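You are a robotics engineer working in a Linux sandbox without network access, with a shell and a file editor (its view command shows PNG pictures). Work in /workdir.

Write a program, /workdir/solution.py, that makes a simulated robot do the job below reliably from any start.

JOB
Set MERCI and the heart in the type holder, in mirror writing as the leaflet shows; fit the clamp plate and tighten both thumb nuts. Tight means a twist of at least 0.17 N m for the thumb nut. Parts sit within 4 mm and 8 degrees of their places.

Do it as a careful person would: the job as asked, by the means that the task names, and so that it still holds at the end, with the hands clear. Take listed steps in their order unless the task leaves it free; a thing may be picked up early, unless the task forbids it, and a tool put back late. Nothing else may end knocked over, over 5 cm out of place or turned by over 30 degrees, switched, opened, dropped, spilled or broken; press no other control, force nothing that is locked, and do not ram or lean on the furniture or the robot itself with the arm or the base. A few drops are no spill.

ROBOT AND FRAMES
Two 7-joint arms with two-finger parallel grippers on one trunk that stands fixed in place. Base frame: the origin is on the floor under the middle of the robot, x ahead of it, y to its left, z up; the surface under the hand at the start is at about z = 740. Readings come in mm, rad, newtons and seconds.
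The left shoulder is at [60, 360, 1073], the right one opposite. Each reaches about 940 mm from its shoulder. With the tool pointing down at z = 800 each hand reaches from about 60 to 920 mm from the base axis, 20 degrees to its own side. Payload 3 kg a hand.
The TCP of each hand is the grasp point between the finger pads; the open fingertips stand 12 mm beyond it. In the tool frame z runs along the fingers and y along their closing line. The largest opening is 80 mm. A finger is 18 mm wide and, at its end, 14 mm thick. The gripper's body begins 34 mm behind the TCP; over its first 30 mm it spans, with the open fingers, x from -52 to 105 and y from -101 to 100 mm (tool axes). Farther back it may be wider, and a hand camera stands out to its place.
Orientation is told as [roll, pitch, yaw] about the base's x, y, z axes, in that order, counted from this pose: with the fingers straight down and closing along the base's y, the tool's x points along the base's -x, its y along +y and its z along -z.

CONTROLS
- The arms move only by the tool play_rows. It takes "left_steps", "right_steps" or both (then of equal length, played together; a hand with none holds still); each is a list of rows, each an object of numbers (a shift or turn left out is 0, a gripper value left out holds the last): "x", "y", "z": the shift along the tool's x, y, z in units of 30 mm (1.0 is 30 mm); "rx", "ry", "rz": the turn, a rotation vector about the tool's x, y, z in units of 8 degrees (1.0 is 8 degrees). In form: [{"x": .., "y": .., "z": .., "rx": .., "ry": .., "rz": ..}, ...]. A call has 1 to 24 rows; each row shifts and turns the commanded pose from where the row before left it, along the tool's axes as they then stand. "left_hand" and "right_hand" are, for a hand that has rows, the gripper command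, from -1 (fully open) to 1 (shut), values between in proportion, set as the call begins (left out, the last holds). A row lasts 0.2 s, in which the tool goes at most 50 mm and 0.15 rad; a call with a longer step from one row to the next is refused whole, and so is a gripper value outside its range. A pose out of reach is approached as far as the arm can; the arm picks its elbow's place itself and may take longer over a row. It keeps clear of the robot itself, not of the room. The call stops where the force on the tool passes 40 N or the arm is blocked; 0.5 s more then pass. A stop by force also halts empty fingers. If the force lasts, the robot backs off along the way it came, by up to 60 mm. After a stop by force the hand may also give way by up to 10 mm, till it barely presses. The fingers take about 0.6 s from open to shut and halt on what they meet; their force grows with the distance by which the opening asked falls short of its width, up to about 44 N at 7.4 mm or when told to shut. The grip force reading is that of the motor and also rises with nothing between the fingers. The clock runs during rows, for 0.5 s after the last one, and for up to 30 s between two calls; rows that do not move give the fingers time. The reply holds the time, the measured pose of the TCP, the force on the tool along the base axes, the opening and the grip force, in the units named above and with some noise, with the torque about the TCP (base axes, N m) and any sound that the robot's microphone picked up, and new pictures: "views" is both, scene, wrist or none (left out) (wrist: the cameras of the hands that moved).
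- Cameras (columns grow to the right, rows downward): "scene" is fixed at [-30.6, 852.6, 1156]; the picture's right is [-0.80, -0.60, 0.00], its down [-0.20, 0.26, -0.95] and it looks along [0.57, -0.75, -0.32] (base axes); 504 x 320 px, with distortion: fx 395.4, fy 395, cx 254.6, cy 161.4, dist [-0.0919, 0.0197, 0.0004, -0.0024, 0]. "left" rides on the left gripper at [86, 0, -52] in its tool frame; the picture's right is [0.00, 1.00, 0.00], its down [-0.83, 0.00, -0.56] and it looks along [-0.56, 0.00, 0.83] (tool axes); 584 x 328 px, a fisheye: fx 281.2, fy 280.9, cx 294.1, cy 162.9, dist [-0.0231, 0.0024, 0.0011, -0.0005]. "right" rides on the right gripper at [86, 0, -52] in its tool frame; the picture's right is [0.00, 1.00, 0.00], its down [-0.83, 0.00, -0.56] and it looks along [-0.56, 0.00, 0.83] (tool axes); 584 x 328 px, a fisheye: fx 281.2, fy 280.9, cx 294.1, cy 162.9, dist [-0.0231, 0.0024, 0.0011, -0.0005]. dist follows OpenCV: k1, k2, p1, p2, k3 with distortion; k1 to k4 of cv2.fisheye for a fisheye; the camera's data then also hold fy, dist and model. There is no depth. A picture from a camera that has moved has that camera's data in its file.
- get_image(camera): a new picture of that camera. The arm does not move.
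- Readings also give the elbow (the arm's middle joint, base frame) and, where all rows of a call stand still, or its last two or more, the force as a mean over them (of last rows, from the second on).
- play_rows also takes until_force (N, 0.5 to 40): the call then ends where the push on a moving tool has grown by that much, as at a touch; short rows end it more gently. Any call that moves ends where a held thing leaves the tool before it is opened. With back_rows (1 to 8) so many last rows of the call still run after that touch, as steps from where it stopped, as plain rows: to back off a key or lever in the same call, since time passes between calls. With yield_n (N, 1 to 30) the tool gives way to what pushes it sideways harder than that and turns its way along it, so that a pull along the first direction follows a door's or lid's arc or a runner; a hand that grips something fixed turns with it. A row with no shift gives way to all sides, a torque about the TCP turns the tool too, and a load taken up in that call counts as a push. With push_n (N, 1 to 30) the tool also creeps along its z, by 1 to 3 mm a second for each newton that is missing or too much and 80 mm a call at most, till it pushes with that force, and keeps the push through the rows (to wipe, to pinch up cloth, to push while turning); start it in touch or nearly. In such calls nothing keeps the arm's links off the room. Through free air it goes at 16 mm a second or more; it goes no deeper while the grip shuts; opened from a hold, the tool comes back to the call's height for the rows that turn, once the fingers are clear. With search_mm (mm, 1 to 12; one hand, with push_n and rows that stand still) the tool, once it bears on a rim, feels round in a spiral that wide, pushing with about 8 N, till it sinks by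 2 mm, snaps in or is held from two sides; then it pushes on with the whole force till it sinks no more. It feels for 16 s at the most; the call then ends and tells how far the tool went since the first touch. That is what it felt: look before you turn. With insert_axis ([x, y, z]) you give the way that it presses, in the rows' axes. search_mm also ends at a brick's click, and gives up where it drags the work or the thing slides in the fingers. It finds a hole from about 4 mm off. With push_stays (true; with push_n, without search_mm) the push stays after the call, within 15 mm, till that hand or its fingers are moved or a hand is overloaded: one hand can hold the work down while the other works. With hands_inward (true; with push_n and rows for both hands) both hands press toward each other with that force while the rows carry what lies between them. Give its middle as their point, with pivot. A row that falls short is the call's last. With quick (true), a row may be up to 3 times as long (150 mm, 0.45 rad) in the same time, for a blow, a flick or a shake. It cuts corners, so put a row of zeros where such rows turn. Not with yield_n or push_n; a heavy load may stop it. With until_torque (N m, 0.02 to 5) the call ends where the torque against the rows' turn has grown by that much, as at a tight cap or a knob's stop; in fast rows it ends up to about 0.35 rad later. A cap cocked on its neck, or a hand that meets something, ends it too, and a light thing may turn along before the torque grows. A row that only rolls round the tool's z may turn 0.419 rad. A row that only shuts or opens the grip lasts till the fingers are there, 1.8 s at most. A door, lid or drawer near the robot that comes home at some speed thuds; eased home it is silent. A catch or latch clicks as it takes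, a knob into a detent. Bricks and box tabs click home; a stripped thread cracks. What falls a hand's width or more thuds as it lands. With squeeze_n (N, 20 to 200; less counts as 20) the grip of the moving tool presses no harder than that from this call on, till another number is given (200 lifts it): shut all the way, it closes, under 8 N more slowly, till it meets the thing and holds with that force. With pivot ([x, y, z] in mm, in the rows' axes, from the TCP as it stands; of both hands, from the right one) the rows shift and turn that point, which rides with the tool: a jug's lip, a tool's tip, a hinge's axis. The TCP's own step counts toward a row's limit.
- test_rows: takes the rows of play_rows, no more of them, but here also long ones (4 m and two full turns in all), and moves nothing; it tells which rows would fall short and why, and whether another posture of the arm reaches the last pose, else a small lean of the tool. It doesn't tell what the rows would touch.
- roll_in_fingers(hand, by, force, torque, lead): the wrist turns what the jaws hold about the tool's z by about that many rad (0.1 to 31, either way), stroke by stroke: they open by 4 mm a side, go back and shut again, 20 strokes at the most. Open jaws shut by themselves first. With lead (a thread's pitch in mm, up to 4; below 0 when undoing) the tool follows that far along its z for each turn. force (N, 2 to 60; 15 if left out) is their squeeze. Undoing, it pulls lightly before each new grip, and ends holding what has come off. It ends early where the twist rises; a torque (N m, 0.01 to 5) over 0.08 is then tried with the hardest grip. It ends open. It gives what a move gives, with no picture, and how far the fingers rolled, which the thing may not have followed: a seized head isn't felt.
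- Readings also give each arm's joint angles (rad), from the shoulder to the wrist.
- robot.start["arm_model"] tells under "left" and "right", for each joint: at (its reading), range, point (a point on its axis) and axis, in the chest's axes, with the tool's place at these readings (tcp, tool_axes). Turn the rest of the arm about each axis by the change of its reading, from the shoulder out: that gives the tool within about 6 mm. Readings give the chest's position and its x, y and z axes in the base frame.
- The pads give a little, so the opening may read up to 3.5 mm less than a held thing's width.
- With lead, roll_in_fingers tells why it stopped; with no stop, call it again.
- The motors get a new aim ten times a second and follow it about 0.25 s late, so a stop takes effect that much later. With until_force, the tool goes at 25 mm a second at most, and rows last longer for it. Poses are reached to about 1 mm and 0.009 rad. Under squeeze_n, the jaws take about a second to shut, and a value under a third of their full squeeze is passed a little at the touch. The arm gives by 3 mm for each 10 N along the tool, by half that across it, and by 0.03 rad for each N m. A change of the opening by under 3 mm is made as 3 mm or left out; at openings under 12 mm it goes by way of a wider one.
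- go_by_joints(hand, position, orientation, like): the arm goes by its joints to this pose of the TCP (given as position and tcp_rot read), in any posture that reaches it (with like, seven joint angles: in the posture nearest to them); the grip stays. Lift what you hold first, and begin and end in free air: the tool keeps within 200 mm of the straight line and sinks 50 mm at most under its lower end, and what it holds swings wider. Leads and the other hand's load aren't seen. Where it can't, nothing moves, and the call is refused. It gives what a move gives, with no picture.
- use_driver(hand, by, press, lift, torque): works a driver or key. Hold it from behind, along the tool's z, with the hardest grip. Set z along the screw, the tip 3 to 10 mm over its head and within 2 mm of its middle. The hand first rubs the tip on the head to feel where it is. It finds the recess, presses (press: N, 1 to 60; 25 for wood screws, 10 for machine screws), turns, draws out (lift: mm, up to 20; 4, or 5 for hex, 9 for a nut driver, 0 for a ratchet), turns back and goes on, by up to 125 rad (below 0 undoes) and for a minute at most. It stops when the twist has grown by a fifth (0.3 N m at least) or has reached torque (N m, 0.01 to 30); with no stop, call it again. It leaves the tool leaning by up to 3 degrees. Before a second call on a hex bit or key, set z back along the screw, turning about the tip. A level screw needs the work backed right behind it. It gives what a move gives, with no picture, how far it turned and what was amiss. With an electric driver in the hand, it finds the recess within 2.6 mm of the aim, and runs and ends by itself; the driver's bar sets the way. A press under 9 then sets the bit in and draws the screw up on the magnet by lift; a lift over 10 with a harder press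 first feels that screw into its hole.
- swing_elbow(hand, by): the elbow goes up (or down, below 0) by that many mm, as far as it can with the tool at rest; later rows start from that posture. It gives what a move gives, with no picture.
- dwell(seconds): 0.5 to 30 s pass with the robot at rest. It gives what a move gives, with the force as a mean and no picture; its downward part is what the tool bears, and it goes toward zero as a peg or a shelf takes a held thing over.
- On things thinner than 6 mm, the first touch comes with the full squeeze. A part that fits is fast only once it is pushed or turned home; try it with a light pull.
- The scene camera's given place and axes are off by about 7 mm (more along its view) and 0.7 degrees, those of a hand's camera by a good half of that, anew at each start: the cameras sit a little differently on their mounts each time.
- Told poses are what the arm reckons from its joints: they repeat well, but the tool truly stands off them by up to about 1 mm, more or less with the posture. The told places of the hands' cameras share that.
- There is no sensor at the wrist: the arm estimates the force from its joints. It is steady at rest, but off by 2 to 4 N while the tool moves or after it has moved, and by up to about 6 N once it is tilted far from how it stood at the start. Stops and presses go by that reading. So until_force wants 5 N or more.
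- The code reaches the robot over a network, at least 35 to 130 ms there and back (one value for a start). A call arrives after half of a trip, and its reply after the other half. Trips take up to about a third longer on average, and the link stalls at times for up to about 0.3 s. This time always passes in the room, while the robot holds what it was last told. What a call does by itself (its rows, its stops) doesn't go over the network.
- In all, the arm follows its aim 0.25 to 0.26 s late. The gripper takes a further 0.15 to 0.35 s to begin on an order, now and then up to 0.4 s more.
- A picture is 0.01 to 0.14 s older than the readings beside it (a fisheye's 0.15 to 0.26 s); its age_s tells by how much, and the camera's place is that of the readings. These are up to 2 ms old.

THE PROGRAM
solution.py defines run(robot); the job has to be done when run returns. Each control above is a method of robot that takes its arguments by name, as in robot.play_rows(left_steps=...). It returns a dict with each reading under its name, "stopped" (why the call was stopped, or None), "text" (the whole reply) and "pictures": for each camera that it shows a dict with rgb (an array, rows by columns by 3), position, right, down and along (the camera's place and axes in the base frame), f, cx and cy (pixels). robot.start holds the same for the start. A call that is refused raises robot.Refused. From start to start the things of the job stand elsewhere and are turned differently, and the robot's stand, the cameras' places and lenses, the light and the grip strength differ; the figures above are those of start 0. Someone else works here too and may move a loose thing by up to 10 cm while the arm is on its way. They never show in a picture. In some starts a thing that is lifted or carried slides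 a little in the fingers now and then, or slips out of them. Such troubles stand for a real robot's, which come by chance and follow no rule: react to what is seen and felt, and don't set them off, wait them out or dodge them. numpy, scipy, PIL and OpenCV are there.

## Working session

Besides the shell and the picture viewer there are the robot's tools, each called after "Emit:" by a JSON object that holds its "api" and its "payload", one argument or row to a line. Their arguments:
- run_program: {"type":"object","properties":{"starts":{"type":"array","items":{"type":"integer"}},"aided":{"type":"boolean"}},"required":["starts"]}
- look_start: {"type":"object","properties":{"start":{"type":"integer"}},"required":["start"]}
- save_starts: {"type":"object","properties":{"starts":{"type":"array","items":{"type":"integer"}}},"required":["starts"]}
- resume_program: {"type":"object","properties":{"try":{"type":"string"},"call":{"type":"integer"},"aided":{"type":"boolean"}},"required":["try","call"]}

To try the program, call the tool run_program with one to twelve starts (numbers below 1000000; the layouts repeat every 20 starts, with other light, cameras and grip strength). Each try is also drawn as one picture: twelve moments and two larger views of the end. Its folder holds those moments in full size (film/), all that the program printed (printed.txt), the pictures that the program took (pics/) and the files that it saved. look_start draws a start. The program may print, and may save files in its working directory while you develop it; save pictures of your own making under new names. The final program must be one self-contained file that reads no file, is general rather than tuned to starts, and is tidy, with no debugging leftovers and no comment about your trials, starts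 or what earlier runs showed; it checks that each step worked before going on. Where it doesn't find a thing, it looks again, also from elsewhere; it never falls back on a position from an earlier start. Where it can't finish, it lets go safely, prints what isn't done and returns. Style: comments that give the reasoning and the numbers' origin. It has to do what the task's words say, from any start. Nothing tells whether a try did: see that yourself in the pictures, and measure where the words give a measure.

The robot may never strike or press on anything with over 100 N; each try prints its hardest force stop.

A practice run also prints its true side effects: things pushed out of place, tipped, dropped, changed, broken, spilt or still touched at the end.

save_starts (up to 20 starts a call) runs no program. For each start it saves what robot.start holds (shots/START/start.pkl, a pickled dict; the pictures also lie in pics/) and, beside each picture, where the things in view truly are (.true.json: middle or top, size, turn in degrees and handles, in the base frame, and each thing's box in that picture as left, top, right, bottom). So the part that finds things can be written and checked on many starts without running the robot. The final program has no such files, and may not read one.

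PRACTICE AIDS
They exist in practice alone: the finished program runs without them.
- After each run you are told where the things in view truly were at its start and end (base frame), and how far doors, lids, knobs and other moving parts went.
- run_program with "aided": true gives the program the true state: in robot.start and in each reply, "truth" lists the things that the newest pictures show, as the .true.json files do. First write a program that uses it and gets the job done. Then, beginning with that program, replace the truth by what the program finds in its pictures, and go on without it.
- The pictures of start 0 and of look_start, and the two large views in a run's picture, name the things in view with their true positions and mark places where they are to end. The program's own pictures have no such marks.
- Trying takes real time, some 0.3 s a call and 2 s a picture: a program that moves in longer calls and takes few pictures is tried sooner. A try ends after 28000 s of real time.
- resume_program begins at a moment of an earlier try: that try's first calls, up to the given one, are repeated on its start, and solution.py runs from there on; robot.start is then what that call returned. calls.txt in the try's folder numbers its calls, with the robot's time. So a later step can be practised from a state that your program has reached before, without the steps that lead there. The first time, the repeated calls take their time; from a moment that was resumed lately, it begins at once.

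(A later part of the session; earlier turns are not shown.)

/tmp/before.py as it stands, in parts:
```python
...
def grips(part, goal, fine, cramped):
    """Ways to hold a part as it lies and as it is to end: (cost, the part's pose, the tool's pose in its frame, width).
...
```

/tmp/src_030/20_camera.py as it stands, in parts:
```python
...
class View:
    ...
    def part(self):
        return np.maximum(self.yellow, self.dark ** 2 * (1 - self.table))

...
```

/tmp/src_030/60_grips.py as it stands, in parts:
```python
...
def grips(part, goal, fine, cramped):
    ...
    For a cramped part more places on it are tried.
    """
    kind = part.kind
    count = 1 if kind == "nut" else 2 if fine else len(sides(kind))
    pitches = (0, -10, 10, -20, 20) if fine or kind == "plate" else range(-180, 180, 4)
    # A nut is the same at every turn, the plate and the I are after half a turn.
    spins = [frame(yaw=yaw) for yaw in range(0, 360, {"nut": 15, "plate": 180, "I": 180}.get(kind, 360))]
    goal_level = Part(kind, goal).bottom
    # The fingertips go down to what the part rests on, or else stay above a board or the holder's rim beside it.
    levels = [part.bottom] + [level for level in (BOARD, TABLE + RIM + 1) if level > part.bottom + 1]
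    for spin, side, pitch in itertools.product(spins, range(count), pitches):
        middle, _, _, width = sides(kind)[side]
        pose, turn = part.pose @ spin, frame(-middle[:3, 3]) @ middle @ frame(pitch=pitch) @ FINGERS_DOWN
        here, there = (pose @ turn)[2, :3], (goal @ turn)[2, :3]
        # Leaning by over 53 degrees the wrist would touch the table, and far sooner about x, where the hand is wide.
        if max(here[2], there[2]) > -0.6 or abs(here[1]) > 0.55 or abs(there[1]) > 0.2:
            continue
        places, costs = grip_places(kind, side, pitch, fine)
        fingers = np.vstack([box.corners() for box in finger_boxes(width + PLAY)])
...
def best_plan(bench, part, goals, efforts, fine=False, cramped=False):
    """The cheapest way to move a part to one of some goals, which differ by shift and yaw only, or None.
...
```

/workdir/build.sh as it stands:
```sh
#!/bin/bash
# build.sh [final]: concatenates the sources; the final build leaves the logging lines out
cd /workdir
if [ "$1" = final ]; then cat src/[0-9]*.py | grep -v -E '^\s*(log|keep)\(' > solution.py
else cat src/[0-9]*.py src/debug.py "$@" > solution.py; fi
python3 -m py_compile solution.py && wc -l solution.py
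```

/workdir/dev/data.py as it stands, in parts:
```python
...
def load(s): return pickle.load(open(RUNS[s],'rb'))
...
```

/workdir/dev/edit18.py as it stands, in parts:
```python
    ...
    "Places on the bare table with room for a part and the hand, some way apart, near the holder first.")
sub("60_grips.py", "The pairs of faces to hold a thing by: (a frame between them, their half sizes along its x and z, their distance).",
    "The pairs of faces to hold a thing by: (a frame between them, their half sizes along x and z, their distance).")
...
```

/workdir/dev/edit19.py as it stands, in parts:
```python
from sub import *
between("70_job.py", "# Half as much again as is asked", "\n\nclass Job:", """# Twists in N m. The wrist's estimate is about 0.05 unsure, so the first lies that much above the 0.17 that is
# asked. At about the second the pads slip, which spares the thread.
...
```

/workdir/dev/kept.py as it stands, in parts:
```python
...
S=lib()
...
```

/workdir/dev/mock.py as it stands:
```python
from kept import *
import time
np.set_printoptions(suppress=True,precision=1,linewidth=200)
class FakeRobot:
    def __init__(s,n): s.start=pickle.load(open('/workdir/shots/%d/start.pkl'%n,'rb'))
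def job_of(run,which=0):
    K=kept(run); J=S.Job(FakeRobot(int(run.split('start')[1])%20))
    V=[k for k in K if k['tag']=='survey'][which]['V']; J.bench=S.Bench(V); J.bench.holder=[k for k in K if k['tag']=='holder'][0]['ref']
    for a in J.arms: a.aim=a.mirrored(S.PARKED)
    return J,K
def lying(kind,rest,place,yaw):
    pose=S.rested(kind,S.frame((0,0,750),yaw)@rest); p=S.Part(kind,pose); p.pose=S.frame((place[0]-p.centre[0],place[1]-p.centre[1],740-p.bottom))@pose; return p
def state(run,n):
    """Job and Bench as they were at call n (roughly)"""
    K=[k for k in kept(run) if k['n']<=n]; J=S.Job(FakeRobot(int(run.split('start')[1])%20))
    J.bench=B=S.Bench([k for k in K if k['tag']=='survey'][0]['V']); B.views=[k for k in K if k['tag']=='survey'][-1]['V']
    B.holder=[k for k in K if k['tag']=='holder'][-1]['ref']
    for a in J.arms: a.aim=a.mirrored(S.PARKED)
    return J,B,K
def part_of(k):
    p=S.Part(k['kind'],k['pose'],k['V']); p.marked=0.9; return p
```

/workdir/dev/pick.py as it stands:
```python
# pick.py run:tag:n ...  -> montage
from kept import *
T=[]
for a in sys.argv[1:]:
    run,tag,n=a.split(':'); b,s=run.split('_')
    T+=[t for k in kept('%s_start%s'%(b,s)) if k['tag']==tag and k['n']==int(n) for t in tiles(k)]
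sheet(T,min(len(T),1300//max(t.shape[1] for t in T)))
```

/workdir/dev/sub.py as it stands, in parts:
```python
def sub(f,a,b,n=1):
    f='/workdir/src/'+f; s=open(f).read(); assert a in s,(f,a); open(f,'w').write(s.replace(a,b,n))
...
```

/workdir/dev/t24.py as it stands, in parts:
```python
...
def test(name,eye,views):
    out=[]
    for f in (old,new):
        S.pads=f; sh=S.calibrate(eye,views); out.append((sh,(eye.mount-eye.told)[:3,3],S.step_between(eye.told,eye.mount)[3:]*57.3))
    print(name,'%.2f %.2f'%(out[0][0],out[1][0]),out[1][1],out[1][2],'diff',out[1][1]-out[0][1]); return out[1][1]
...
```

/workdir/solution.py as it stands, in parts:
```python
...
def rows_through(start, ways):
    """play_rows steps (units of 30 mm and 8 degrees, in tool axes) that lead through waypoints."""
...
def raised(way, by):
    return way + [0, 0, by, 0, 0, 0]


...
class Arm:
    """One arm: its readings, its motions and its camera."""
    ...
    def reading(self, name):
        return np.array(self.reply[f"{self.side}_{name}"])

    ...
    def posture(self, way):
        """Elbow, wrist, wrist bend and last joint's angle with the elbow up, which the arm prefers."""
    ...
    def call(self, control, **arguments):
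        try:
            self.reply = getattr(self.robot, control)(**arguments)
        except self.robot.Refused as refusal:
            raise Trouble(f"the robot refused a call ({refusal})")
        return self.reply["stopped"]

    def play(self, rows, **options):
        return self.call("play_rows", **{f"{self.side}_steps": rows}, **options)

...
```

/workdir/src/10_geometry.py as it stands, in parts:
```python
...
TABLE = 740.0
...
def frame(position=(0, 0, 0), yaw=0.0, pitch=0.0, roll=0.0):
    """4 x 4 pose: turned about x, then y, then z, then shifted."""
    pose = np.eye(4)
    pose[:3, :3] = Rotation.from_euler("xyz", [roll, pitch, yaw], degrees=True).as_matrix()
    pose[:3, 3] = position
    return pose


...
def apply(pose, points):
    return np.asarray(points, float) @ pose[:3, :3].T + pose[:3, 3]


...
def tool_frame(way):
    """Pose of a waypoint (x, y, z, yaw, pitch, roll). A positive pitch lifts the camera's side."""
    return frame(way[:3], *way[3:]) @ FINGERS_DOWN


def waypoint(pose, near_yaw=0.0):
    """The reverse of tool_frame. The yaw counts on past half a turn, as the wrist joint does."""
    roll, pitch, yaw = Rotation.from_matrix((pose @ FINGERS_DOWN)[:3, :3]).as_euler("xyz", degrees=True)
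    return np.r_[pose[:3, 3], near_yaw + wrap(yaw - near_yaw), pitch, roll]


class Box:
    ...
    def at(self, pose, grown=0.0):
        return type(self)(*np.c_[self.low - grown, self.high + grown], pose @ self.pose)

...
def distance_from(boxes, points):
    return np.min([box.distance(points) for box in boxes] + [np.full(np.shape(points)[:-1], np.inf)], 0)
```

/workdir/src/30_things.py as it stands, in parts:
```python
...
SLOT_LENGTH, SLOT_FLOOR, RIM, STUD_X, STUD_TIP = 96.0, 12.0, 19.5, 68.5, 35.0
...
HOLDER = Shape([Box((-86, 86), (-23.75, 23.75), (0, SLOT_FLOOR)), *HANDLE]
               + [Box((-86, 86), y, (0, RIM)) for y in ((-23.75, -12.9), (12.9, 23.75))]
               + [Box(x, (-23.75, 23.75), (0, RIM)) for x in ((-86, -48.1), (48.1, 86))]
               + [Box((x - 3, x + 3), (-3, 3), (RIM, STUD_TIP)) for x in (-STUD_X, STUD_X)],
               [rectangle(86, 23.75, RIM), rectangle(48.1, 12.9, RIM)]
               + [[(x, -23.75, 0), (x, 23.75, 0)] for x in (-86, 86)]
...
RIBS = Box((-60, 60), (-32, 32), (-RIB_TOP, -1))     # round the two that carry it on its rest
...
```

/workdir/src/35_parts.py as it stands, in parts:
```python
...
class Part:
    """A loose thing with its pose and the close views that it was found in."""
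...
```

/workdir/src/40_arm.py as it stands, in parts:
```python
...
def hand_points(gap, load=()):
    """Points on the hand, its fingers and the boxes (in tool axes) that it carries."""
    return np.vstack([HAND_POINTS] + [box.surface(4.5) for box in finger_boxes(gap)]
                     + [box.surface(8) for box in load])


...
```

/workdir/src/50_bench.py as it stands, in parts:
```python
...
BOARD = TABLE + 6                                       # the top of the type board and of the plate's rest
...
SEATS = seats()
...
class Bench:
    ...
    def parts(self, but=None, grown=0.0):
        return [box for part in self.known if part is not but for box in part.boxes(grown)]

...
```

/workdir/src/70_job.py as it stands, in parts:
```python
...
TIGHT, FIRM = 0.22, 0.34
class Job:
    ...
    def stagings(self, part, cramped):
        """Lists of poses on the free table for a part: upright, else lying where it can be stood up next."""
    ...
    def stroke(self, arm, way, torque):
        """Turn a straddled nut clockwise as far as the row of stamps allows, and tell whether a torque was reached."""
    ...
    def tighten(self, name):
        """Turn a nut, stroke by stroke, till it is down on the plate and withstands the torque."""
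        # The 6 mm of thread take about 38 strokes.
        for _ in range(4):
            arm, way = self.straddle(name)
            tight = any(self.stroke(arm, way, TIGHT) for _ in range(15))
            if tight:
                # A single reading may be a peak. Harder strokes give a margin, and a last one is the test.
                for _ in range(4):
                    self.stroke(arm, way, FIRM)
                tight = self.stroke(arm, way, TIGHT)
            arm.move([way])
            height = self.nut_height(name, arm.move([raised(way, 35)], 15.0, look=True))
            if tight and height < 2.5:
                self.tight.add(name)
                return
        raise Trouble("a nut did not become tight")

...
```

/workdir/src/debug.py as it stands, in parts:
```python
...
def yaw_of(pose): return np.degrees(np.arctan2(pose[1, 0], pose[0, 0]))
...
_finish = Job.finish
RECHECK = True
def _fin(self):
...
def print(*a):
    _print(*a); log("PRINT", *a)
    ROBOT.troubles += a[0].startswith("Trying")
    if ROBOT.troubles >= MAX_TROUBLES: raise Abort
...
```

```bash
cd /workdir && cat src/35_parts.py
```

```text
# ----------------------------------------------------------------------------- stamps and nuts

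# A stamp's x runs across its letter and y up the letter. It stands on a foot 24 mm deep; its body is 18 mm deep.
WIDTHS = {"M": 19.0, "E": 12.0, "R": 14.0, "C": 15.5, "I": 11.0, "heart": 21.0, "A": 18.0, "L": 10.0}
FOOT, FACE, LETTER_TOP = 8.0, 27.5, 29.0
NUT_RADIUS, NUT_HEIGHT = 12.0, 11.0
NUT_FLIP = frame((0, 0, NUT_HEIGHT), roll=180)

# The middle lines of the strokes, 2.5 mm wide, as they show on the faces: mirrored.
STROKES = {
    "M": [[(-7.2, -6.4), (-7.2, 6.4), (0, -2.4), (7.2, 6.4), (7.2, -6.4)]],
    "E": [[(-4, 6.4), (4, 6.4), (4, -6.4), (-4, -6.4)], [(4, 0), (-2.6, 0)]],
    "R": [[(4.7, -6.4), (4.7, 6.4), (-1.5, 6.4), (-3.7, 5.2), (-4.5, 2.8), (-3.7, 0.6), (-1.5, -0.5), (4.7, -0.5)],
          [(-0.5, -0.5), (-4.7, -6.4)]],
    "C": [[(6 * np.cos(a) - 0.4, 6.4 * np.sin(a)) for a in np.radians(range(-140, 141, 20))]],
    "I": [[(0, -6.4), (0, 6.4)], [(-2.7, 6.4), (2.7, 6.4)], [(-2.7, -6.4), (2.7, -6.4)]],
    "heart": [[(side * x, y) for x, y in ((0, -5.6), (5.8, 0.3), (7, 2.7), (6.2, 5.3), (4, 6.4), (2.2, 5.7), (0, 3.2))]
              for side in (1, -1)],
    "A": [[(-6.7, -6.4), (0, 6.4), (6.7, -6.4)], [(-4, -2), (4, -2)]],
    "L": [[(2.2, 6.4), (2.2, -6.4), (-2.8, -6.4)]],
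}


def stamp_shape(half):
    foot, ledge, waist, face = (rectangle(half, *size) for size in ((12, 0), (12, FOOT), (9, FOOT), (9, FACE)))
    return Shape([Box((-half, half), (-12, 12), (0, FOOT)), Box((-half, half), (-9, 9), (FOOT, FACE))],
                 [foot, ledge, face, *zip(foot[1:], ledge[1:]), *zip(waist[1:], face[1:])], 1.5)


SHAPES = {kind: stamp_shape(width / 2) for kind, width in WIDTHS.items()}
NUT_RIMS = [circle(NUT_RADIUS, 0), circle(NUT_RADIUS, NUT_HEIGHT)]
SHAPES["nut"] = Shape([Box((-11.5, 11.5), (-4.8, 4.8), (0, NUT_HEIGHT), frame(yaw=yaw)) for yaw in (0, 45, 90, 135)],
                      NUT_RIMS + [circle(3, NUT_HEIGHT), circle(3.6, 0)], 1.2, hulls=[np.vstack(NUT_RIMS)])
SHAPES["plate"] = PLATE


def marking(kind):
    """Points on a thing's top and how bright each should be: a cream letter on black, or a nut's dark hole."""
    scale, half = 10, 12
    canvas = np.zeros((2 * half * scale,) * 2, np.uint8)
    x, y = np.indices(canvas.shape)[::-1] / scale - half
    if kind == "nut":
        canvas[np.hypot(x, y) > 3] = 255
        inside, z = np.hypot(x, y) < 7, NUT_HEIGHT
    else:
        lines = [np.int32(np.round(scale * (np.array(line) + half))) for line in STROKES[kind]]
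        cv2.polylines(canvas, lines, False, 255, int(2.5 * scale))
        if kind == "heart":
            cv2.fillPoly(canvas, lines, 255)
        inside, z = (np.abs(x) < WIDTHS[kind] / 2 - 0.4) & (np.abs(y) < 8.6), LETTER_TOP - 0.6
    chosen = inside & (np.indices(canvas.shape) % 6 == 0).all(0)
    bright = cv2.GaussianBlur(canvas, (0, 0), 0.5 * scale) / 255
    return np.c_[x[chosen], y[chosen], np.full(chosen.sum(), z)], bright[chosen]


MARKINGS = {kind: marking(kind) for kind in [*WIDTHS, "nut"]}


class Patch:
    """The piece of a view round a place, to compare stamps and nuts with. Known neighbours count neither way."""

    def __init__(self, view, place, neighbours):
        self.view, self.origin, self.to_camera = view, view.origin, inverse(view.camera)
        self.scale = view.eye.focal[0] / np.linalg.norm(place - view.origin)
        half = int(34 * self.scale)
        self.corner = np.round(view.project(place)) - half
        self.pixels = self.corner + np.indices((2 * half + 1,) * 2).T
        behind = apply(view.camera, 1000 * view.eye.rays(self.pixels))
        self.shown = sample(view.looks["part"], self.pixels)
        self.face = np.dstack([sample(view.tones, self.pixels)[..., 0], view.sees(behind)]).astype(np.float32)
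        # Brass that glares is bleached, so what is overexposed tells nothing either.
        glare = (sample(view.rgb[..., 0], self.pixels) > 248) & (self.shown < 0.9)
        self.seen = view.sees(behind) & ~glare
        black = self.shown > sample(view.looks["yellow"], self.pixels) + 0.2
        for box in neighbours:
            self.seen &= ~(box.hides(view.origin, behind) & (black if isinstance(box, Steel) else True))
        self.gain = ((2 * self.shown - 1) * self.seen).astype(np.float32)

    def project(self, pose, points):
        return self.view.eye.pixels(apply(self.to_camera @ pose, points)) - self.corner

    def middle(self, place):
        """The middle of the blot nearest to a place."""
        pixel = self.view.project(place)
        for _ in range(6):
            weights = self.shown * self.seen * (np.linalg.norm(self.pixels - pixel, axis=-1) < 19 * self.scale) + 1e-6
            pixel = np.tensordot(weights, self.pixels, 2) / weights.sum()
        return pixel

    def outline(self, kind, pose):
        mask = np.zeros(self.gain.shape, np.uint8)
        shape = SHAPES[kind]
        # Blur widens a blot by about 3 %.
        for corners in self.project(pose, shape.middle + 1.03 * (shape.hulls - shape.middle)):
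            cv2.fillConvexPoly(mask, cv2.convexHull(np.int32(16 * corners)), 1, cv2.LINE_4, 4)
        return mask

    def covered(self, kind, pose):
        """What an outline covers of the blot, less what it covers of the background; a part shows about 500 mm2."""
        return float(np.vdot(self.gain, self.outline(kind, pose))) / self.scale ** 2 / 500

    def likeness(self, kind, pose):
        """Shared over joint area of an outline and of the blot in and just round it."""
        inside = self.outline(kind, pose)
        near = cv2.dilate(inside, np.ones((int(8 * self.scale) | 1,) * 2))
        return np.sum(self.shown * self.seen * inside) / (np.sum(np.maximum(self.shown, inside) * self.seen * near) + 1)

    def marked(self, kind, pose):
        """Correlation of a thing's marking with what shows there, and how squarely the camera sees that."""
        if kind == "nut" and apply(inverse(pose), self.origin)[2] < 0:
            pose = pose @ NUT_FLIP
        facing = ramp(unit(self.origin - apply(pose, (0, 0, FACE / 2))) @ pose[:3, 2], 0.5, 0.7)
        points, bright = MARKINGS[kind]
        shown, weights = sample(self.face, self.project(pose, points)).T
        if not facing or weights.mean() < 0.5:
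            return 0.0, 0.0
        a, b = (values - values @ weights / weights.sum() for values in (shown, bright))
        return (a * b) @ weights / np.sqrt((a * a) @ weights * ((b * b) @ weights) + 1e-9), facing


def marking_match(kind, pose, patches, enough=1.0):
    """The mean over the views; it is marked down unless they see the top squarely enough, taken together."""
    values, weights = np.array([patch.marked(kind, pose) for patch in patches]).T
    return values @ weights / max(enough, weights.sum())


def coverage(kind, pose, patches):
    return sum(patch.covered(kind, pose) for patch in patches) / len(patches)


def merit(kind, pose, patches):
    """Outline and marking together. The square keeps chance matches of a marking, up to 0.4, from counting much."""
    marked = marking_match(kind, pose, patches)
    return coverage(kind, pose, patches) + 0.5 * marked * abs(marked)


def edge_share(kind, pose, views, neighbours):
    """The share of a thing's edges that show in the views; each view is allowed a millimetre of error."""
    solid = [box for box in neighbours if not isinstance(box, Steel)]
    return np.mean([align([SHAPES[kind]], pose, [view], ANYHOW / 12, (3, 2), solid)[1] for view in views])


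# Which shifts and turns are free, along and about x, y and z.
ALL, SLIDING, LEVEL = (1, 1, 1, 1, 1, 1), (1, 1, 0, 0, 0, 1), (1, 1, 1, 0, 0, 1)


def climb(score, kind, pose, patches, sizes, free=ALL, axes=np.eye(4)):
    """Shift and turn a thing along the free ones of some axes, in steps of the given sizes, while its score grows."""
    best = score(kind, pose, patches)
    own = np.kron(np.eye(2), axes[:3, :3].T @ pose[:3, :3])
    # It turns about its middle or about its top; the latter keeps a marking that fits in place.
    middle = SHAPES[kind].middle
    for size in sizes:
        moves = [frame(pivot) @ nudge(sign * step) @ frame(-pivot)
                 for step in np.diag([size] * 3 + [size / 14] * 3)[np.array(free, bool)] @ own for sign in (1, -1)
                 for pivot in ([middle, 2 * middle] if step[3:].any() else [middle])]
        for _ in range(8):
            before = best
            for move in moves:
                value = score(kind, pose @ move, patches)
                if value > best:
                    best, pose = value, pose @ move
            if best - before < 1e-3:
                break
    return best, kind, pose


def rested(kind, pose):
    """The nearest pose, with the same middle, in which a thing can rest on level ground."""
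    # On its front or back a stamp is tilted by 8 degrees, since its foot stands out.
    sides = circle(1, 0) if kind == "nut" else [(1, 0, 0), (-1, 0, 0), (0, 0.99, -0.14), (0, -0.99, -0.14)]
    up = max(np.vstack([UP, -UP, sides]) @ pose[:3, :3].T, key=lambda way: way[2])
    middle = apply(pose, SHAPES[kind].middle)
    turn = unit(np.cross(up, UP)) * np.arccos(min(1, up[2] / np.linalg.norm(up)))
    return frame(middle) @ nudge(np.r_[0, 0, 0, turn]) @ frame(-middle) @ pose


def resting(kind, turn):
    """A turned thing, shifted so that it touches the origin's level with its middle over the origin."""
    part = Part(kind, turn)
    return frame((*-part.centre[:2], -part.bottom)) @ turn


class Part:
    """A loose thing with its pose and the close views that it was found in."""

    def __init__(self, kind, pose, views=()):
        self.kind, self.pose, self.views = kind, pose, list(views)
        self.shape = SHAPES[kind]
        self.likeness = self.marked = self.edges = 0.0

    @property
    def centre(self):
        return apply(self.pose, self.shape.middle)

    @property
    def bottom(self):
        return apply(self.pose, self.shape.hulls)[..., 2].min()

    @property
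    def named(self):
        """Whether its kind is certain. The outline of a stamp that hides its face tells only about how wide it is."""
        return self.kind not in WIDTHS or self.marked > 0.65

    @property
    def hidden(self):
        """Whether it is a stamp that has to be stood up before its letter can be read."""
        return not self.named and tilt_of(self.pose) > 30

    def boxes(self, grown=0.0):
        return self.shape.at(self.pose, grown)

    def refit(self, views, neighbours, free=SLIDING, axes=np.eye(4)):
        """Correct the pose along the free axes, and tell whether the views show the thing there."""
        if self.kind == "plate":
            leeway = np.where(free, ANYHOW, 1e-5)
            self.pose, self.likeness = align([PLATE], self.pose, views, leeway, (14, 9, 5, 3, 2), neighbours)
            return self.likeness > 0.6
        patches = [Patch(view, self.centre, neighbours) for view in views]
        _, _, self.pose = climb(merit, self.kind, self.pose, patches, (1.6, 0.8, 0.4, 0.2), free, axes)
        self.likeness = min(patch.likeness(self.kind, self.pose) for patch in patches)
        self.marked = marking_match(self.kind, self.pose, patches)
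        self.edges = edge_share(self.kind, self.pose, views, neighbours)
        return self.edges + self.likeness + 0.3 * max(0, self.marked) > 1.15

    def settle(self, levels, neighbours):
        """Put a thing that is nearly on one of the levels exactly on it; two views tell height only to 2 mm.

        Tells whether it is a part at all: these show 0.65 or more of their edges, flowers and beads under 0.45.
        """
        lift = min(np.array(levels) - self.bottom, key=abs)
        self.pose = frame((0, 0, lift if abs(lift) < 3.1 else 0)) @ self.pose
        return self.refit(self.views, neighbours) and self.edges > 0.5 and self.bottom > TABLE - 1


def meeting_point(views, place, neighbours):
    """The point nearest to the rays through the middle of the blot at a place."""
    normal, side = 0.01 * np.eye(3), 0.01 * place
    for view in views:
        ray = view.camera[:3, :3] @ view.eye.rays(Patch(view, place, neighbours).middle(place))
        across = np.eye(3) - np.outer(ray, ray)
        normal, side = normal + across, side + across @ view.origin
    x, y, z = np.linalg.solve(normal, side)
    return np.array([x, y, np.clip(z, TABLE + 5, TABLE + 55)])


def best_of(entries, count):
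    return sorted(entries, key=lambda entry: -entry[0])[:count]


def hole_radius(pose, view):
    """The radius of the hole in a nut's face: that of a circle fitted to the strongest edges round its axis."""
    ways, radii = circle(1, 0)[1:], np.arange(1.0, 6.01, 0.1)
    rows, middle = np.c_[ways[:, :2], np.ones(len(ways))], np.array([0, 0, NUT_HEIGHT])
    for _ in range(3):
        tones = sample(view.tones, view.project(apply(pose, middle + ways[:, None] * radii[:, None])))
        edges = radii[3:-3][np.argmax(np.linalg.norm(tones[:, 6:] - tones[:, :-6], axis=-1), 1)]
        x, y, radius = least_squares(lambda fit: rows @ fit - edges, (0, 0, np.median(edges)),
                                     loss="cauchy", f_scale=0.3).x
        middle += (x, y, 0)
    return radius


def oriented(pose, views):
    """A nut's pose with z out of its top. It takes the thread only one way up, and its hole tells which.

    That shows a radius of 2.9 mm in the top and of 3.6 mm in the underside.
    """
    def top_shows(face):
        facing = [view for view in views if unit(apply(inverse(face), view.origin))[2] > 0.5]
        return sum(3.25 - hole_radius(face, view) for view in facing) + 0.01 * face[2, 2]

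    return max(pose, pose @ NUT_FLIP, key=top_shows)


def recognise(views, centre, neighbours):
    """The stamp or nut with about a given centre that best explains two or more close views.

    A narrow, a middling and a wide stamp are tried on their foot, side, front and face and leaning, and a nut
    flat and on its rim, each at every turn. Into the outlines that fit best go all letters, both ways round.
    """
    patches = [Patch(view, centre, neighbours) for view in views]

    def turned(kinds, rest, yaws):
        poses = [(kind, frame(centre, yaw) @ rest @ frame(-SHAPES[kind].middle)) for kind in kinds for yaw in yaws]
        return best_of([(coverage(kind, pose, patches), kind, pose) for kind, pose in poses], 1)[0][1:]

    rests = [(frame(roll=angle), 180) for angle in (0, 180)]
    rests += [(frame(pitch=angle), 360) for angle in (45, 90)] + [(frame(roll=angle), 360) for angle in (50, 98)]
    outlines = [climb(coverage, *turned(("I", "C", "heart"), rest, range(first, first + 90, 15)), patches, (1.6, 0.8))
                for rest, period in rests for first in range(0, period, 90)]
    fits = [climb(merit, *turned(["nut"], frame(roll=angle), range(0, 360, 15)), patches, (1.6, 0.8))
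            for angle in (0, 40, 90)]
    for _, _, pose in best_of(outlines, 5):
        fits += [climb(merit, kind, pose @ frame(yaw=yaw), patches, (1.0,), LEVEL, pose)
                 for kind in WIDTHS for yaw in (0, 180)]
    fits = [climb(merit, *fit[1:], patches, (1.6, 0.8, 0.4)) for fit in best_of(fits, 8)]
    flat = [climb(merit, kind, rested(kind, pose), patches, (1.6, 0.8, 0.4), LEVEL) for _, kind, pose in fits]

    def credit(kind, pose):
        solid = [box for box in neighbours if not isinstance(box, Steel)]
        overlap = max(0, -2 - distance_from(solid, apply(pose, SHAPES[kind].points)).min())
        return 0.5 * edge_share(kind, pose, views, neighbours) - 0.05 * overlap

    # Most things rest flat; one is taken to lean only where that fits clearly better, and not through a neighbour.
    _, kind, pose = best_of([(value - doubt + credit(kind, pose), kind, pose)
                             for doubt, entries in ((0, flat), (0.08, fits)) for value, kind, pose in entries], 1)[0]
    return Part(kind, oriented(pose, views) if kind == "nut" else pose, views)
```

```bash
cd /workdir && grep -n "STEP put thumb nut 1" runs/038_start67/log.txt | head -2; awk '/STEP put thumb nut 1/{f=1} f' runs/038_start67/log.txt | head -40 | cut -c1-330; echo; awk '/STEP fit the clamp/{f=1} f' runs/038_start72/log.txt | head -30 | cut -c1-260
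```

```text
105: 257   479 STEP put thumb nut 1 on its stud
122: 300   545 STEP put thumb nut 1 on its stud
 257   479 STEP put thumb nut 1 on its stud
 257   479 plan nut {'fine': True} left [282.8 -348.6 757.5 -171.2 26.8 -3.0] [271.3 -147.9 784.5 -105.5 -0.0 -0.0] [0.0 0.0 13.5]
 259   485 swing right [339.9 -670.3 1119.7 -20.0 0.0 0.0] [170.9 -222.0 1346.9] [21.8 -317.7 1394.5]
 260   487 unwind right [339.9 -670.3 1119.7 -20.0 0.0 0.0] [-10.7 -4.4 2.1 23.9 0.9 11.9 -5.7]
 265   498 miss None [1.3 10.5 2.2 2.1 -0.3 -0.1] [285.5 -310.0 817.8 -163.5 25.7 -2.9] [45.2 59.2 44.7 81.0 -66.6 75.0 -52.3]
 265   498 PRINT Trying to put thumb nut 1 on its stud: the left arm did not get where it was sent.
 269   505 unwind left [340.9 670.0 1119.8 19.9 0.0 0.0] [-9.8 -4.3 1.4 23.8 0.6 11.9 -5.4]
 300   545 find holder 0.84 0.74 [265.5 -79.3 740.0] -85.37
 300   545 in place M 0.00 0.94 [-0.6 -0.2 0.0 0.0 0.0 -0.8]
 300   545 in place E 0.00 0.91 [-0.8 0.1 0.0 0.0 0.0 0.0]
 300   545 in place R 0.00 0.92 [-1.0 -0.1 0.0 0.0 0.0 -0.8]
 300   545 in place C 0.00 0.92 [-1.3 0.1 0.0 -0.0 -0.0 0.8]
 300   545 in place I 0.00 0.92 [-1.2 0.1 -0.0 0.0 0.0 0.0]
 300   545 in place heart 0.00 0.96 [0.3 0.1 0.0 -0.0 -0.0 -0.0]
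 300   545 in place plate 0.83 0.00 [0.0 -0.3 -0.0 -0.0 0.0 -0.0]
 300   545 in place nut 1 0.19 0.00 [-0.3 -0.2 -0.8 0.0 -0.0 -0.0]
 300   545 in place nut 2 0.22 0.00 [-0.1 0.2 -0.7 -0.0 -0.0 0.0]
 300   545 STEP put thumb nut 1 on its stud
 300   545 plan nut {'fine': True} left [282.8 -348.6 757.5 -171.2 26.8 -3.0] [271.0 -147.6 784.5 -105.4 0.0 -0.0] [0.0 0.0 13.5]
 302   555 swing right [340.2 -669.9 1120.1 -19.9 0.0 -0.0] [208.0 -208.1 1321.0] [21.5 -317.6 1394.5]
 303   556 unwind right [340.2 -669.9 1120.1 -19.9 0.0 -0.0] [-13.7 -4.9 4.7 23.8 2.2 12.1 -6.8]
 306   560    test: left_ left hand would fall short: row 4 (row 4: the arm would meet the other arm; short by 56.0 mm and 0.175 rad; another posture of the arm reaches the last pose)
 307   560    test: left_ left hand would fall short: row 4 (row 4: the arm would meet the other arm; short by 56.0 mm and 0.175 rad; another posture of the arm reaches the last pose)
 308   560    test: left_ left hand would fall short: row 4, 5 (row 4: the arm would meet the other arm; short by 94.0 mm and 0.367 rad; another posture of the arm reaches the last pose)
 311   570 last look nut True 0.93 0.76 0.85 [0.3 -0.3 0.2 0.0 0.0 0.0]
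 314   575 grip 23.90 24.00 [0.6 0.0 -0.7 0.1 0.0 -0.1]
 316   578 hold nut 0.73 [1.5 0.0 0.1 -0.0 0.0 0.0] 23.90
 319   580 miss None [40.1 -186.7 -2.2 -61.8 25.0 -2.6] [240.7 -151.3 808.8 -105.4 -0.0 -0.0] [62.3 57.7 22.5 72.7 -50.1 64.9 -63.8]
 319   580 PRINT Trying to put thumb nut 1 on its stud: the left arm did not get where it was sent.
 321   581 miss None [0.1 0.0 -7.4 0.0 0.0 0.0] [280.8 -338.0 814.0 -167.2 25.0 -2.6] [62.3 57.7 22.5 72.7 -50.1 64.9 -63.8]
 321   581 PRINT Trying to put thumb nut 1 on its stud: the left arm did not get where it was sent.
 323   583 miss None [-0.1 0.0 -7.4 0.0 0.0 0.0] [280.9 -338.0 814.0 -167.2 25.0 -2.6] [62.3 57.7 22.5 72.7 -50.1 64.9 -63.8]
 323   583 PRINT Trying to put thumb nut 1 on its stud: the left arm did not get where it was sent.
 325   584 miss None [0.1 0.0 -7.4 0.0 0.0 0.0] [280.8 -338.0 814.0 -167.2 25.0 -2.6] [62.3 57.7 22.5 72.7 -50.1 64.9 -63.8]
 325   584 PRINT Trying to put thumb nut 1 on its stud: the left arm did not get where it was sent.
 327   586 miss None [-0.1 0.0 -7.4 0.0 0.0 0.0] [280.9 -338.0 814.0 -167.2 25.0 -2.6] [62.3 57.7 22.5 72.7 -50.1 64.9 -63.8]
 327   586 PRINT Trying to put thumb nut 1 on its stud: the left arm did not get where it was sent.
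 329   587 miss None [0.1 0.0 -7.4 0.0 0.0 0.0] [280.8 -338.0 814.0 -167.2 25.0 -2.6] [62.3 57.7 22.5 72.7 -50.1 64.9 -63.8]
 329   587 PRINT Trying to put thumb nut 1 on its stud: the left arm did not get where it was sent.
 331   589 miss None [-0.1 0.0 -7.4 0.0 0.0 0.0] [280.9 -338.0 814.0 -167.2 25.0 -2.6] [62.3 57.7 22.5 72.7 -50.1 64.9 -63.8]

 273   471 STEP fit the clamp plate
 273   471 plan plate {'fine': True} left [433.7 -133.1 767.0 -85.4 -0.0 -0.0] [383.0 76.0 772.5 -86.8 0.0 -0.0] [0.0 0.0 13.0]
 277   479 last look plate True 0.80 0.00 0.00 [-0.9 0.2 -0.0 0.0 0.0 0.1]
 280   485 grip 39.50 40.00 [0.0 -0.3 0.3 -0.1 -0.1 -0.3]
 282   487 hold plate 0.91 [0.5 -0.0 -0.1 0.0 -0.2 -0.0] 39.50
 284   489    stopped: play_rows stopped in row 7 (left hand): the held thing left the tool; the commanded pose is now the measured one
 284   489 miss stopped in row 7 (left hand): the held thing left the tool; the commanded pose is now the measured one [0.2 -65.3 -1.8 0.4 -0.1 -0.0] [433.0 78.6 809.2 -86.8 0.2 0.0] [22.0 23.4 18.7 134.3 -18.0 24.6 -30.7]
 284   489 PRINT Trying to fit the clamp plate: the left arm was stopped in row 7 (left hand): the held thing left the tool; the commanded pose is now the measured one.
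 318   531 find holder 0.69 0.78 [383.0 75.6 740.0] 93.12
 318   531 in place M 0.00 0.79 [-0.4 0.6 -0.0 0.0 0.0 0.0]
 318   531 in place E 0.00 0.85 [-0.8 0.6 -0.0 0.0 0.0 0.0]
 318   531 in place R 0.00 0.81 [-0.8 -0.3 0.0 0.0 0.0 0.0]
 318   531 in place C 0.00 0.88 [-1.1 -0.1 -0.0 0.0 0.0 0.8]
 318   531 in place I 0.00 0.93 [-1.0 0.1 0.0 -0.0 -0.0 -0.8]
 318   531 in place heart 0.00 0.95 [0.4 -0.2 0.0 -0.0 -0.0 -0.8]
 318   531 in place plate 0.15 0.00 [2.4 1.1 0.0 -0.0 0.0 0.9]
 322   544 plate 0.89 0.65 [429.2 -17.9 756.4] [429.4 -18.3 754.0] 9.82
 322   544 STEP fit the clamp plate
 322   544 PRINT Trying to fit the clamp plate: no hand can take the plate.
 325   551 swing right [339.9 -669.9 1120.0 -20.0 -0.1 0.0] [-104.1 -484.1 1326.9] [21.6 -317.2 1394.6]
 356   588 find holder 0.71 0.77 [383.1 76.0 740.0] 93.58
 356   588 in place M 0.00 0.81 [-0.4 0.2 -0.0 0.0 0.0 0.0]
 356   588 in place E 0.00 0.82 [-0.8 0.4 -0.0 0.0 -0.0 -0.0]
 356   588 in place R 0.00 0.83 [-0.8 -0.3 -0.0 0.0 0.0 0.0]
 356   588 in place C 0.00 0.88 [-1.2 -0.0 0.0 -0.0 0.0 1.6]
 356   588 in place I 0.00 0.93 [-1.0 0.1 0.0 0.0 -0.0 -0.8]
 356   588 in place heart 0.00 0.95 [0.4 -0.0 0.0 0.0 -0.0 -0.0]
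 356   588 in place plate 0.17 0.00 [2.0 1.5 -0.0 -0.0 0.0 0.9]
 360   601 plate 0.89 0.66 [429.3 -17.5 756.6] [429.5 -17.8 754.0] 9.73
 360   601 STEP fit the clamp plate
```

```bash
cd /workdir && ./build.sh >/dev/null; cd dev && cat kept.py | head -40; cat > t72.py <<'EOF'
from mock import *
J,B,K=state('038_start72',322)
k=[k for k in K if k['tag']=='plate'][-1]
P=part_of(k)
k0=[k for k in K if k['tag']=='plate'][0]
print(k0['pose'][:3,3], S.yaw_of(k0['pose']) if hasattr(S,'yaw_of') else '')
B.ribs=[S.RIBS.at(k0['pose'])]
B.fitted={n:S.Part(n,B.holder@S.SEATS[n]) for n in S.WORD}
B.loose=[P]
print(P.pose, P.bottom)
for fine in (True,False):
  goal=B.holder@S.SEATS['plate'] if fine else S.frame((300,-200,740),0)
  for cr in (False,True):
    G=list(S.grips(P,goal,fine,cr))
    print('fine',fine,'cramped',cr,len(G))
    for cost,pose,grip,width in G[:60]:
        way=S.waypoint(pose@grip)
        pts=S.hand_points(width+(5 if cr else 9))
        hand=S.apply(S.tool_frame(way),pts)
        print('  %.2f'%cost,way,grip[:3,3],'ribs %.1f'%S.distance_from(B.ribs,hand).min(),'holder %.1f'%S.distance_from(S.HOLDER.at(B.holder),hand).min(),'parts %.1f'%S.distance_from(B.parts(P),hand).min(), 'low %.1f'%hand[:,2].min())
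EOF
python3 t72.py | head -150
```

```text
import sys; sys.path.insert(0,'/workdir/dev')
from data import *
S=lib()
import json,functools
@functools.cache
def index(dir):
    fs=sorted(glob.glob(dir+'/pics/*t.json'),key=lambda f:int(f.split('/')[-1].split('_')[0])); fs=[f for f in fs if '/000_' not in f]
    return fs,np.array([json.load(open(f))['position'] for f in fs])
def find(dir,d):
    fs,P=index(dir)
    if 'i' in d: return fs[d['i']][:-4]+'png'
    return fs[np.argmin(np.linalg.norm(P-(d['tool']@d['eye']['told'])[:3,3],axis=1)+0.004*np.abs(np.array([int(f.split('/')[-1].split('_')[0]) for f in fs])-d['n']*1.2))][:-4]+'png'
class Kept(dict):
    def __missing__(self,key):
        if key=='V':
            V=[]
            for d in self['views']:
                e=S.Eye.__new__(S.Eye); e.__dict__.update(d['eye'])
                if int(self['run'][:3])<=20: e.mount=S.frame((-0.2,0,1.5))@e.mount
                rgb=cv2.imread(find(self['dir'],d))[:,:,::-1].copy()
                v=S.View(e,d['tool'],d['gap'],{'rgb':rgb}); v.n=d['n']; v.side=d['side']; v.truth=d.get('truth'); V.append(v)
            return V
        if key=='B': return [S.Box(*np.c_[l,h],p) for l,h,p in self['boxes']]
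        raise KeyError(key)
def kept(run):
    out=[]
    for f in sorted(glob.glob('/workdir/runs/%s/kept.pkl'%(run if '_' in run else run+'*'))):
        out+=[Kept(k,dir=f[:-9],run=f.split('/')[3]) for k in pickle.load(open(f,'rb'))]
    return out
def tiles(k,zoom=2,half=64):
    T=[]
    for v in k['V']:
        if k['tag']=='survey': im=draw(S,v,[],1)
        elif k['tag']=='holder': im=draw(S,v,[(S.HOLDER,k['ref'])],1)
        elif k['kind']=='plate': im=draw(S,v,[(S.PLATE,k['ref'],(0,255,0)),(S.PLATE,k['pose'])],1)
        else:
            p=S.Part(k['kind'],k['pose']); c=k['ref'][:3,3] if k['tag']=='examine' else p.centre
            im=draw_part(S,v,[p],zoom,(c,half)); o=np.round(v.project(c))-half
            for h in p.shape.hulls if k['tag']!='examine' else []:
                q=(v.project(S.apply(k['ref'],h))-o+0.5)*zoom-0.5
[ 433.7 -133.1  754. ] 
[[ -0.1  -1.    0.2 429.2]
 [  1.   -0.1   0.  -17.9]
 [  0.    0.2   1.  756.4]
 [  0.    0.    0.    1. ]] 752.9489820907592
fine True cramped False 0
fine True cramped True 0
fine False cramped False 0
fine False cramped True 0
```

```bash
cd /workdir/dev && python3 pick.py 038_72:plate:322 && ls -la ../pics/m1.png
```

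```text
-rw-r--r-- 1 agent agent 493308 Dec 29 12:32 ../pics/m1.png
```

View /workdir/pics/m1.png

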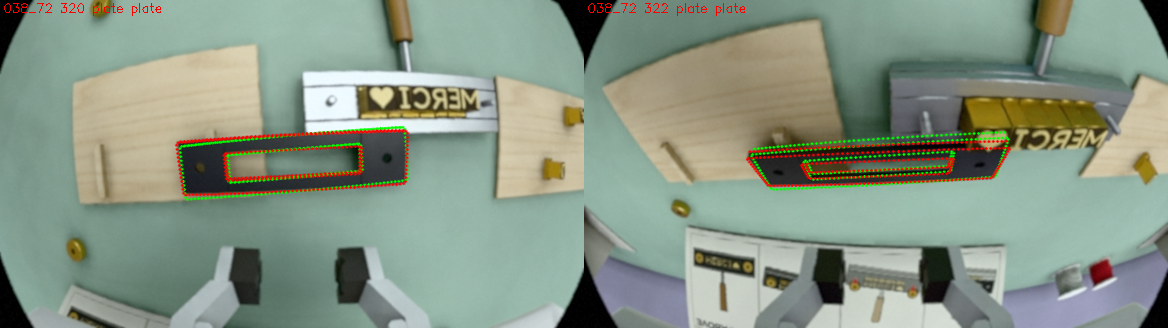

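```bash
cd /workdir/dev && python3 - <<'EOF'
from sub import *
sub('60_grips.py','''    # The fingertips go down to what the part rests on, or else stay above a board or the holder's rim beside it.
    levels = [part.bottom] + [level for level in (BOARD, TABLE + RIM + 1) if level > part.bottom + 1]
''','''    # The fingertips go down to what the part rests on, or else to a board or the holder's rim beside it.
    levels = (part.bottom, BOARD, max(part.bottom, TABLE + RIM + 1))
''')
sub('70_job.py','''                # A single reading may be a peak. Harder strokes give a margin, and a last one is the test.
                for _ in range(4):
                    self.stroke(arm, way, FIRM)
                tight = self.stroke(arm, way, TIGHT)
''','''                # A single reading may be a peak. Harder strokes give a margin, and two last ones are the test.
                for _ in range(5):
                    self.stroke(arm, way, FIRM)
                tight = all(self.stroke(arm, way, TIGHT) for _ in range(2))
''')
sub('debug.py','RECHECK = True','RECHECK = False')
EOF
cd .. && ./build.sh >/dev/null; cd dev; cat >> t72.py <<'EOF'
t=time.time()
p=S.best_plan(B,P,[B.holder@S.SEATS['plate']@S.frame(yaw=y) for y in (0,180)],J.efforts,fine=True); print(p and (p.arm.side,p.pick,p.place), time.time()-t)
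for goals in J.stagings(P,False):
    p=S.best_plan(B,P,goals,J.efforts); print(p and (p.arm.side,p.pick,p.place), time.time()-t)
EOF
python3 t72.py | cut -c1-170 | awk 'NR<16 || !/^  /'; sed -n 315,323p ../runs/038_start67/calls.txt | cut -c1-250
```

```text
[ 433.7 -133.1  754. ] 
[[ -0.1  -1.    0.2 429.2]
 [  1.   -0.1   0.  -17.9]
 [  0.    0.2   1.  756.4]
 [  0.    0.    0.    1. ]] 752.9489820907592
fine True cramped False 12
  2.54 [431.4 -17.8 769.2  93.   -0.    9.8] [ 0.  0. 13.] ribs 45.4 holder 2.2 parts 39.6 low 750.7
  3.42 [431.7 -17.3 770.7  91.3  -9.9  10. ] [ 0.5  0.  14.5] ribs 43.5 holder 5.3 parts 38.1 low 750.9
  3.42 [431.7 -18.3 770.7  94.7   9.8  10. ] [-0.5  0.  14.5] ribs 43.0 holder 4.2 parts 34.1 low 750.9
  2.54 [431.4 -17.8 769.2 -87.    0.   -9.8] [ 0.  0. 13.] ribs 45.4 holder 2.2 parts 39.6 low 750.7
  3.42 [431.7 -18.3 770.7 -85.3  -9.8 -10. ] [-0.5  0.  14.5] ribs 43.0 holder 4.2 parts 33.9 low 750.9
  3.42 [431.7 -17.3 770.7 -88.7   9.9 -10. ] [ 0.5 -0.  14.5] ribs 47.3 holder 5.3 parts 38.1 low 750.9
  2.54 [431.4 -17.8 769.2 -87.    0.   -9.8] [ 0.  0. 13.] ribs 45.4 holder 2.2 parts 39.6 low 750.7
  3.42 [431.7 -18.3 770.7 -85.3  -9.8 -10. ] [ 0.5  0.  14.5] ribs 43.0 holder 4.2 parts 33.9 low 750.9
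  3.42 [431.7 -17.3 770.7 -88.7   9.9 -10. ] [-0.5  0.  14.5] ribs 47.3 holder 5.3 parts 38.1 low 750.9
fine True cramped True 12
fine False cramped False 12
fine False cramped True 60
('right', array([431.4, -17.8, 769.2,  93. ,  -0. ,   9.8]), array([383. ,  75.6, 772.5,  93.1,  -0. ,   0. ])) 0.611854076385498
('left', array([431.7, -17.3, 770.7, -88.7,   9.9, -10. ]), array([589. , 337.5, 754.5, -90. ,  10. ,   0. ])) 3.47946834564209
315 576.8 s play_rows
316 577.8 s play_rows
317 577.9 s test_rows
318 578.7 s play_rows
319 579.5 s play_rows
320 580.3 s play_rows
321 581.1 s play_rows
322 581.9 s play_rows
323 582.7 s play_rows
```

```bash
cd /workdir && cat build.sh; cat > src/ex5.py <<'EOF'
def log(*a): pass
def keep(*a): pass
np.set_printoptions(suppress=True, precision=1, linewidth=200)
def run(robot):
    s = robot.start
    for k in s:
        if k not in ("pictures", "text", "truth", "arm_model"): print(k, s[k])
    if "arm_model" not in s:
        import pickle
        s0 = pickle.load(open("/workdir/shots/7/start.pkl", "rb"))
    class R:
        Refused = robot.Refused
        def __getattr__(self, n): return getattr(robot, n)
    r = R(); r.start = dict(s)
    if "arm_model" not in s: r.start["arm_model"] = s0["arm_model"]
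    if not s.get("pictures") or "left" not in s["pictures"]:
        r.start["pictures"] = {**robot.get_image(camera="left")["pictures"], **robot.get_image(camera="right")["pictures"]}
    L, Rr = Arm(r, "left"), Arm(r, "right")
    L.aim = waypoint(L.pose, -167)
    print("aim", L.aim, "elbow", L.reading("elbow"), "model", L.posture(L.aim))
    for d in [(0,0,10,0,0,0),(0,0,-10,0,0,0),(10,0,0,0,0,0),(-10,0,0,0,0,0),(0,10,0,0,0,0),(0,-10,0,0,0,0),(0,0,0,0,-10,0),(0,0,0,0,10,0),(30,0,30,0,0,0),(0,0,30,0,-20,0), (0,0,100,0,0,0)]:
        print(d, robot.test_rows(left_steps=rows_through(L.aim, [L.aim + d]))["text"][:250].replace("\n", " "))
    for d in [(0,0,10,0,0,0),(10,0,0,0,0,0),(0,0,0,0,-7,0),(0,0,10,0,0,0),(0,10,0,0,0,0)]:
        a = L.where
        L.play(rows_through(a, [a + d]) + [{}])
        print("move", d, L.where - a, L.reading("joint angles") * 57.3, L.reply["text"][:400].replace("\n", " "))
    for by in (100, -100):
        L.call("swing_elbow", hand="left", by=by)
        print("swing", by, L.reading("elbow"), L.where, L.reply["text"][:300].replace("\n", " "))
        a = L.where
        L.play(rows_through(a, [raised(a, 10)]) + [{}])
        print("  up", L.where - a)
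EOF
cat src/[0-9]*.py src/ex5.py > solution.py
```

```text
#!/bin/bash
# build.sh [final]: concatenates the sources; the final build leaves the logging lines out
cd /workdir
if [ "$1" = final ]; then cat src/[0-9]*.py | grep -v -E '^\s*(log|keep)\(' > solution.py
else cat src/[0-9]*.py src/debug.py "$@" > solution.py; fi
python3 -m py_compile solution.py && wc -l solution.py
```

Emit:
{"api": "resume_program", "payload": {
  "try": "038_start67",
  "call": 319
}}

```text
start 67: the program crashed; ended at 580 s after 0 calls; force stops 0; side effects: wj nut is still touched; picture: runs/039_start67/film.png
truly, at the start (base frame, mm): type holder middle [316.0, -73.0, 757.0], turned -86.0 degrees; heart stamp middle [517.0, 184.0, 754.0], turned 6.0 degrees; letter i stamp middle [441.0, 305.0, 745.0], turned 141.0 degrees; letter c stamp middle [465.0, 55.0, 754.0], turned 103.0 degrees; letter r stamp middle [481.0, -115.0, 754.0], turned 81.0 degrees; letter e stamp middle [276.0, 131.0, 760.0], turned -140.0 degrees; letter m stamp middle [492.0, 123.0, 754.0], turned -63.0 degrees; clamp plate middle [372.0, -304.0, 756.0], turned -69.0 degrees; thumb nut middle [524.0, -258.0, 746.0], turned -52.0 degrees; thumb nut middle [286.0, -348.0, 750.0], turned 100.0 degrees; leaflet middle [686.0, -111.0, 873.0], turned -94.0 degrees; letter l stamp middle [365.0, 189.0, 760.0], turned -101.0 degrees; twine reel middle [810.0, 300.0, 770.0], turned -20.0 degrees; type board middle [340.0, 221.0, 743.0], turned -101.0 degrees; letter a stamp middle [314.0, 252.0, 760.0], turned -101.0 degrees; clamp rest middle [344.0, -315.0, 747.0], turned -69.0 degrees
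truly, at the end (base frame, mm): type holder middle [317.0, -76.0, 757.0], turned -85.0 degrees; heart stamp middle [264.0, -44.0, 766.0], turned -85.0 degrees; letter i stamp middle [265.0, -61.0, 766.0], turned -85.0 degrees; letter c stamp middle [266.0, -74.0, 766.0], turned -85.0 degrees; letter r stamp middle [267.0, -89.0, 766.0], turned -85.0 degrees; letter e stamp middle [268.0, -102.0, 766.0], turned -85.0 degrees; letter m stamp middle [269.0, -117.0, 766.0], turned -85.0 degrees; clamp plate middle [266.0, -80.0, 762.0], turned 95.0 degrees; thumb nut middle [524.0, -258.0, 746.0], turned -52.0 degrees; thumb nut middle [284.0, -338.0, 799.0], turned 104.0 degrees; clamp rest middle [344.0, -315.0, 747.0], turned -69.0 degrees; small bead middle [378.0, -579.0, 754.0], turned -90.0 degrees; spacer bead middle [432.0, -579.0, 750.0], turned -90.0 degrees; small bead middle [378.0, -633.0, 754.0], turned -90.0 degrees; small bead middle [432.0, -633.0, 754.0], turned -90.0 degrees; bead peg board middle [405.0, -660.0, 747.0], turned -90.0 degrees
stopped None
t 579.5
left_position [280.6, -338.3, 806.5]
left_tcp_rot [-0.045, 0.436, -2.918]
left_ft_force [-0.6, 0.0, 0.9]
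left_mean force [-0.56, -0.01, 0.85]
left_moment [0.04, 0.08, -0.11]
left_finger_gap 23.9
left_finger_force 40.1
left_joint angles [1.087, 1.007, 0.393, 1.269, -0.874, 1.133, -1.114]
left_elbow [174.9, 72.9, 1176.9]
right_position [339.9, -669.9, 1120.2]
right_tcp_rot [-0.002, -0.002, -0.349]
right_ft_force [0.5, 1.5, 1.5]
right_mean force [0.53, 1.44, 1.47]
right_moment [-0.26, 0.1, 0.06]
right_finger_gap 29.4
right_finger_force 0.0
right_joint angles [-0.316, -0.487, -0.456, 2.382, -0.222, 1.208, -0.297]
right_elbow [-28.9, -369.0, 1387.1]
left joints allow a turn about the tool's z of [2.618, 0.0]
chest position [-0.1, 0.0, 1072.9]
chest axes [[1.0, 0.0, 0.0], [0.0, 1.0, 0.0], [0.0, 0.0, 1.0]]
Traceback (most recent call last):
  File "solution.py", line 2161, in run
    L, Rr = Arm(r, "left"), Arm(r, "right")
                            ~~~^^^^^^^^^^^^
  File "solution.py", line 907, in __init__
    self.eye = Eye(self.pose, robot.start["pictures"][side])
                              ~~~~~~~~~~~~~~~~~~~~~~~^^^^^^
KeyError: 'right'
```

```bash
cd /workdir && python3 - <<'EOF'
s=open('src/ex5.py').read()
s=s.replace('if not s.get("pictures") or "left" not in s["pictures"]:','if True:').replace('''    for k in s:
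        if k not in ("pictures", "text", "truth", "arm_model"): print(k, s[k])
''','').replace('[:400]','[-0:0]').replace('[:300]','[:120]')
open('src/ex5.py','w').write(s)
EOF
cat src/[0-9]*.py src/ex5.py > solution.py
```

```text
(no output)
```

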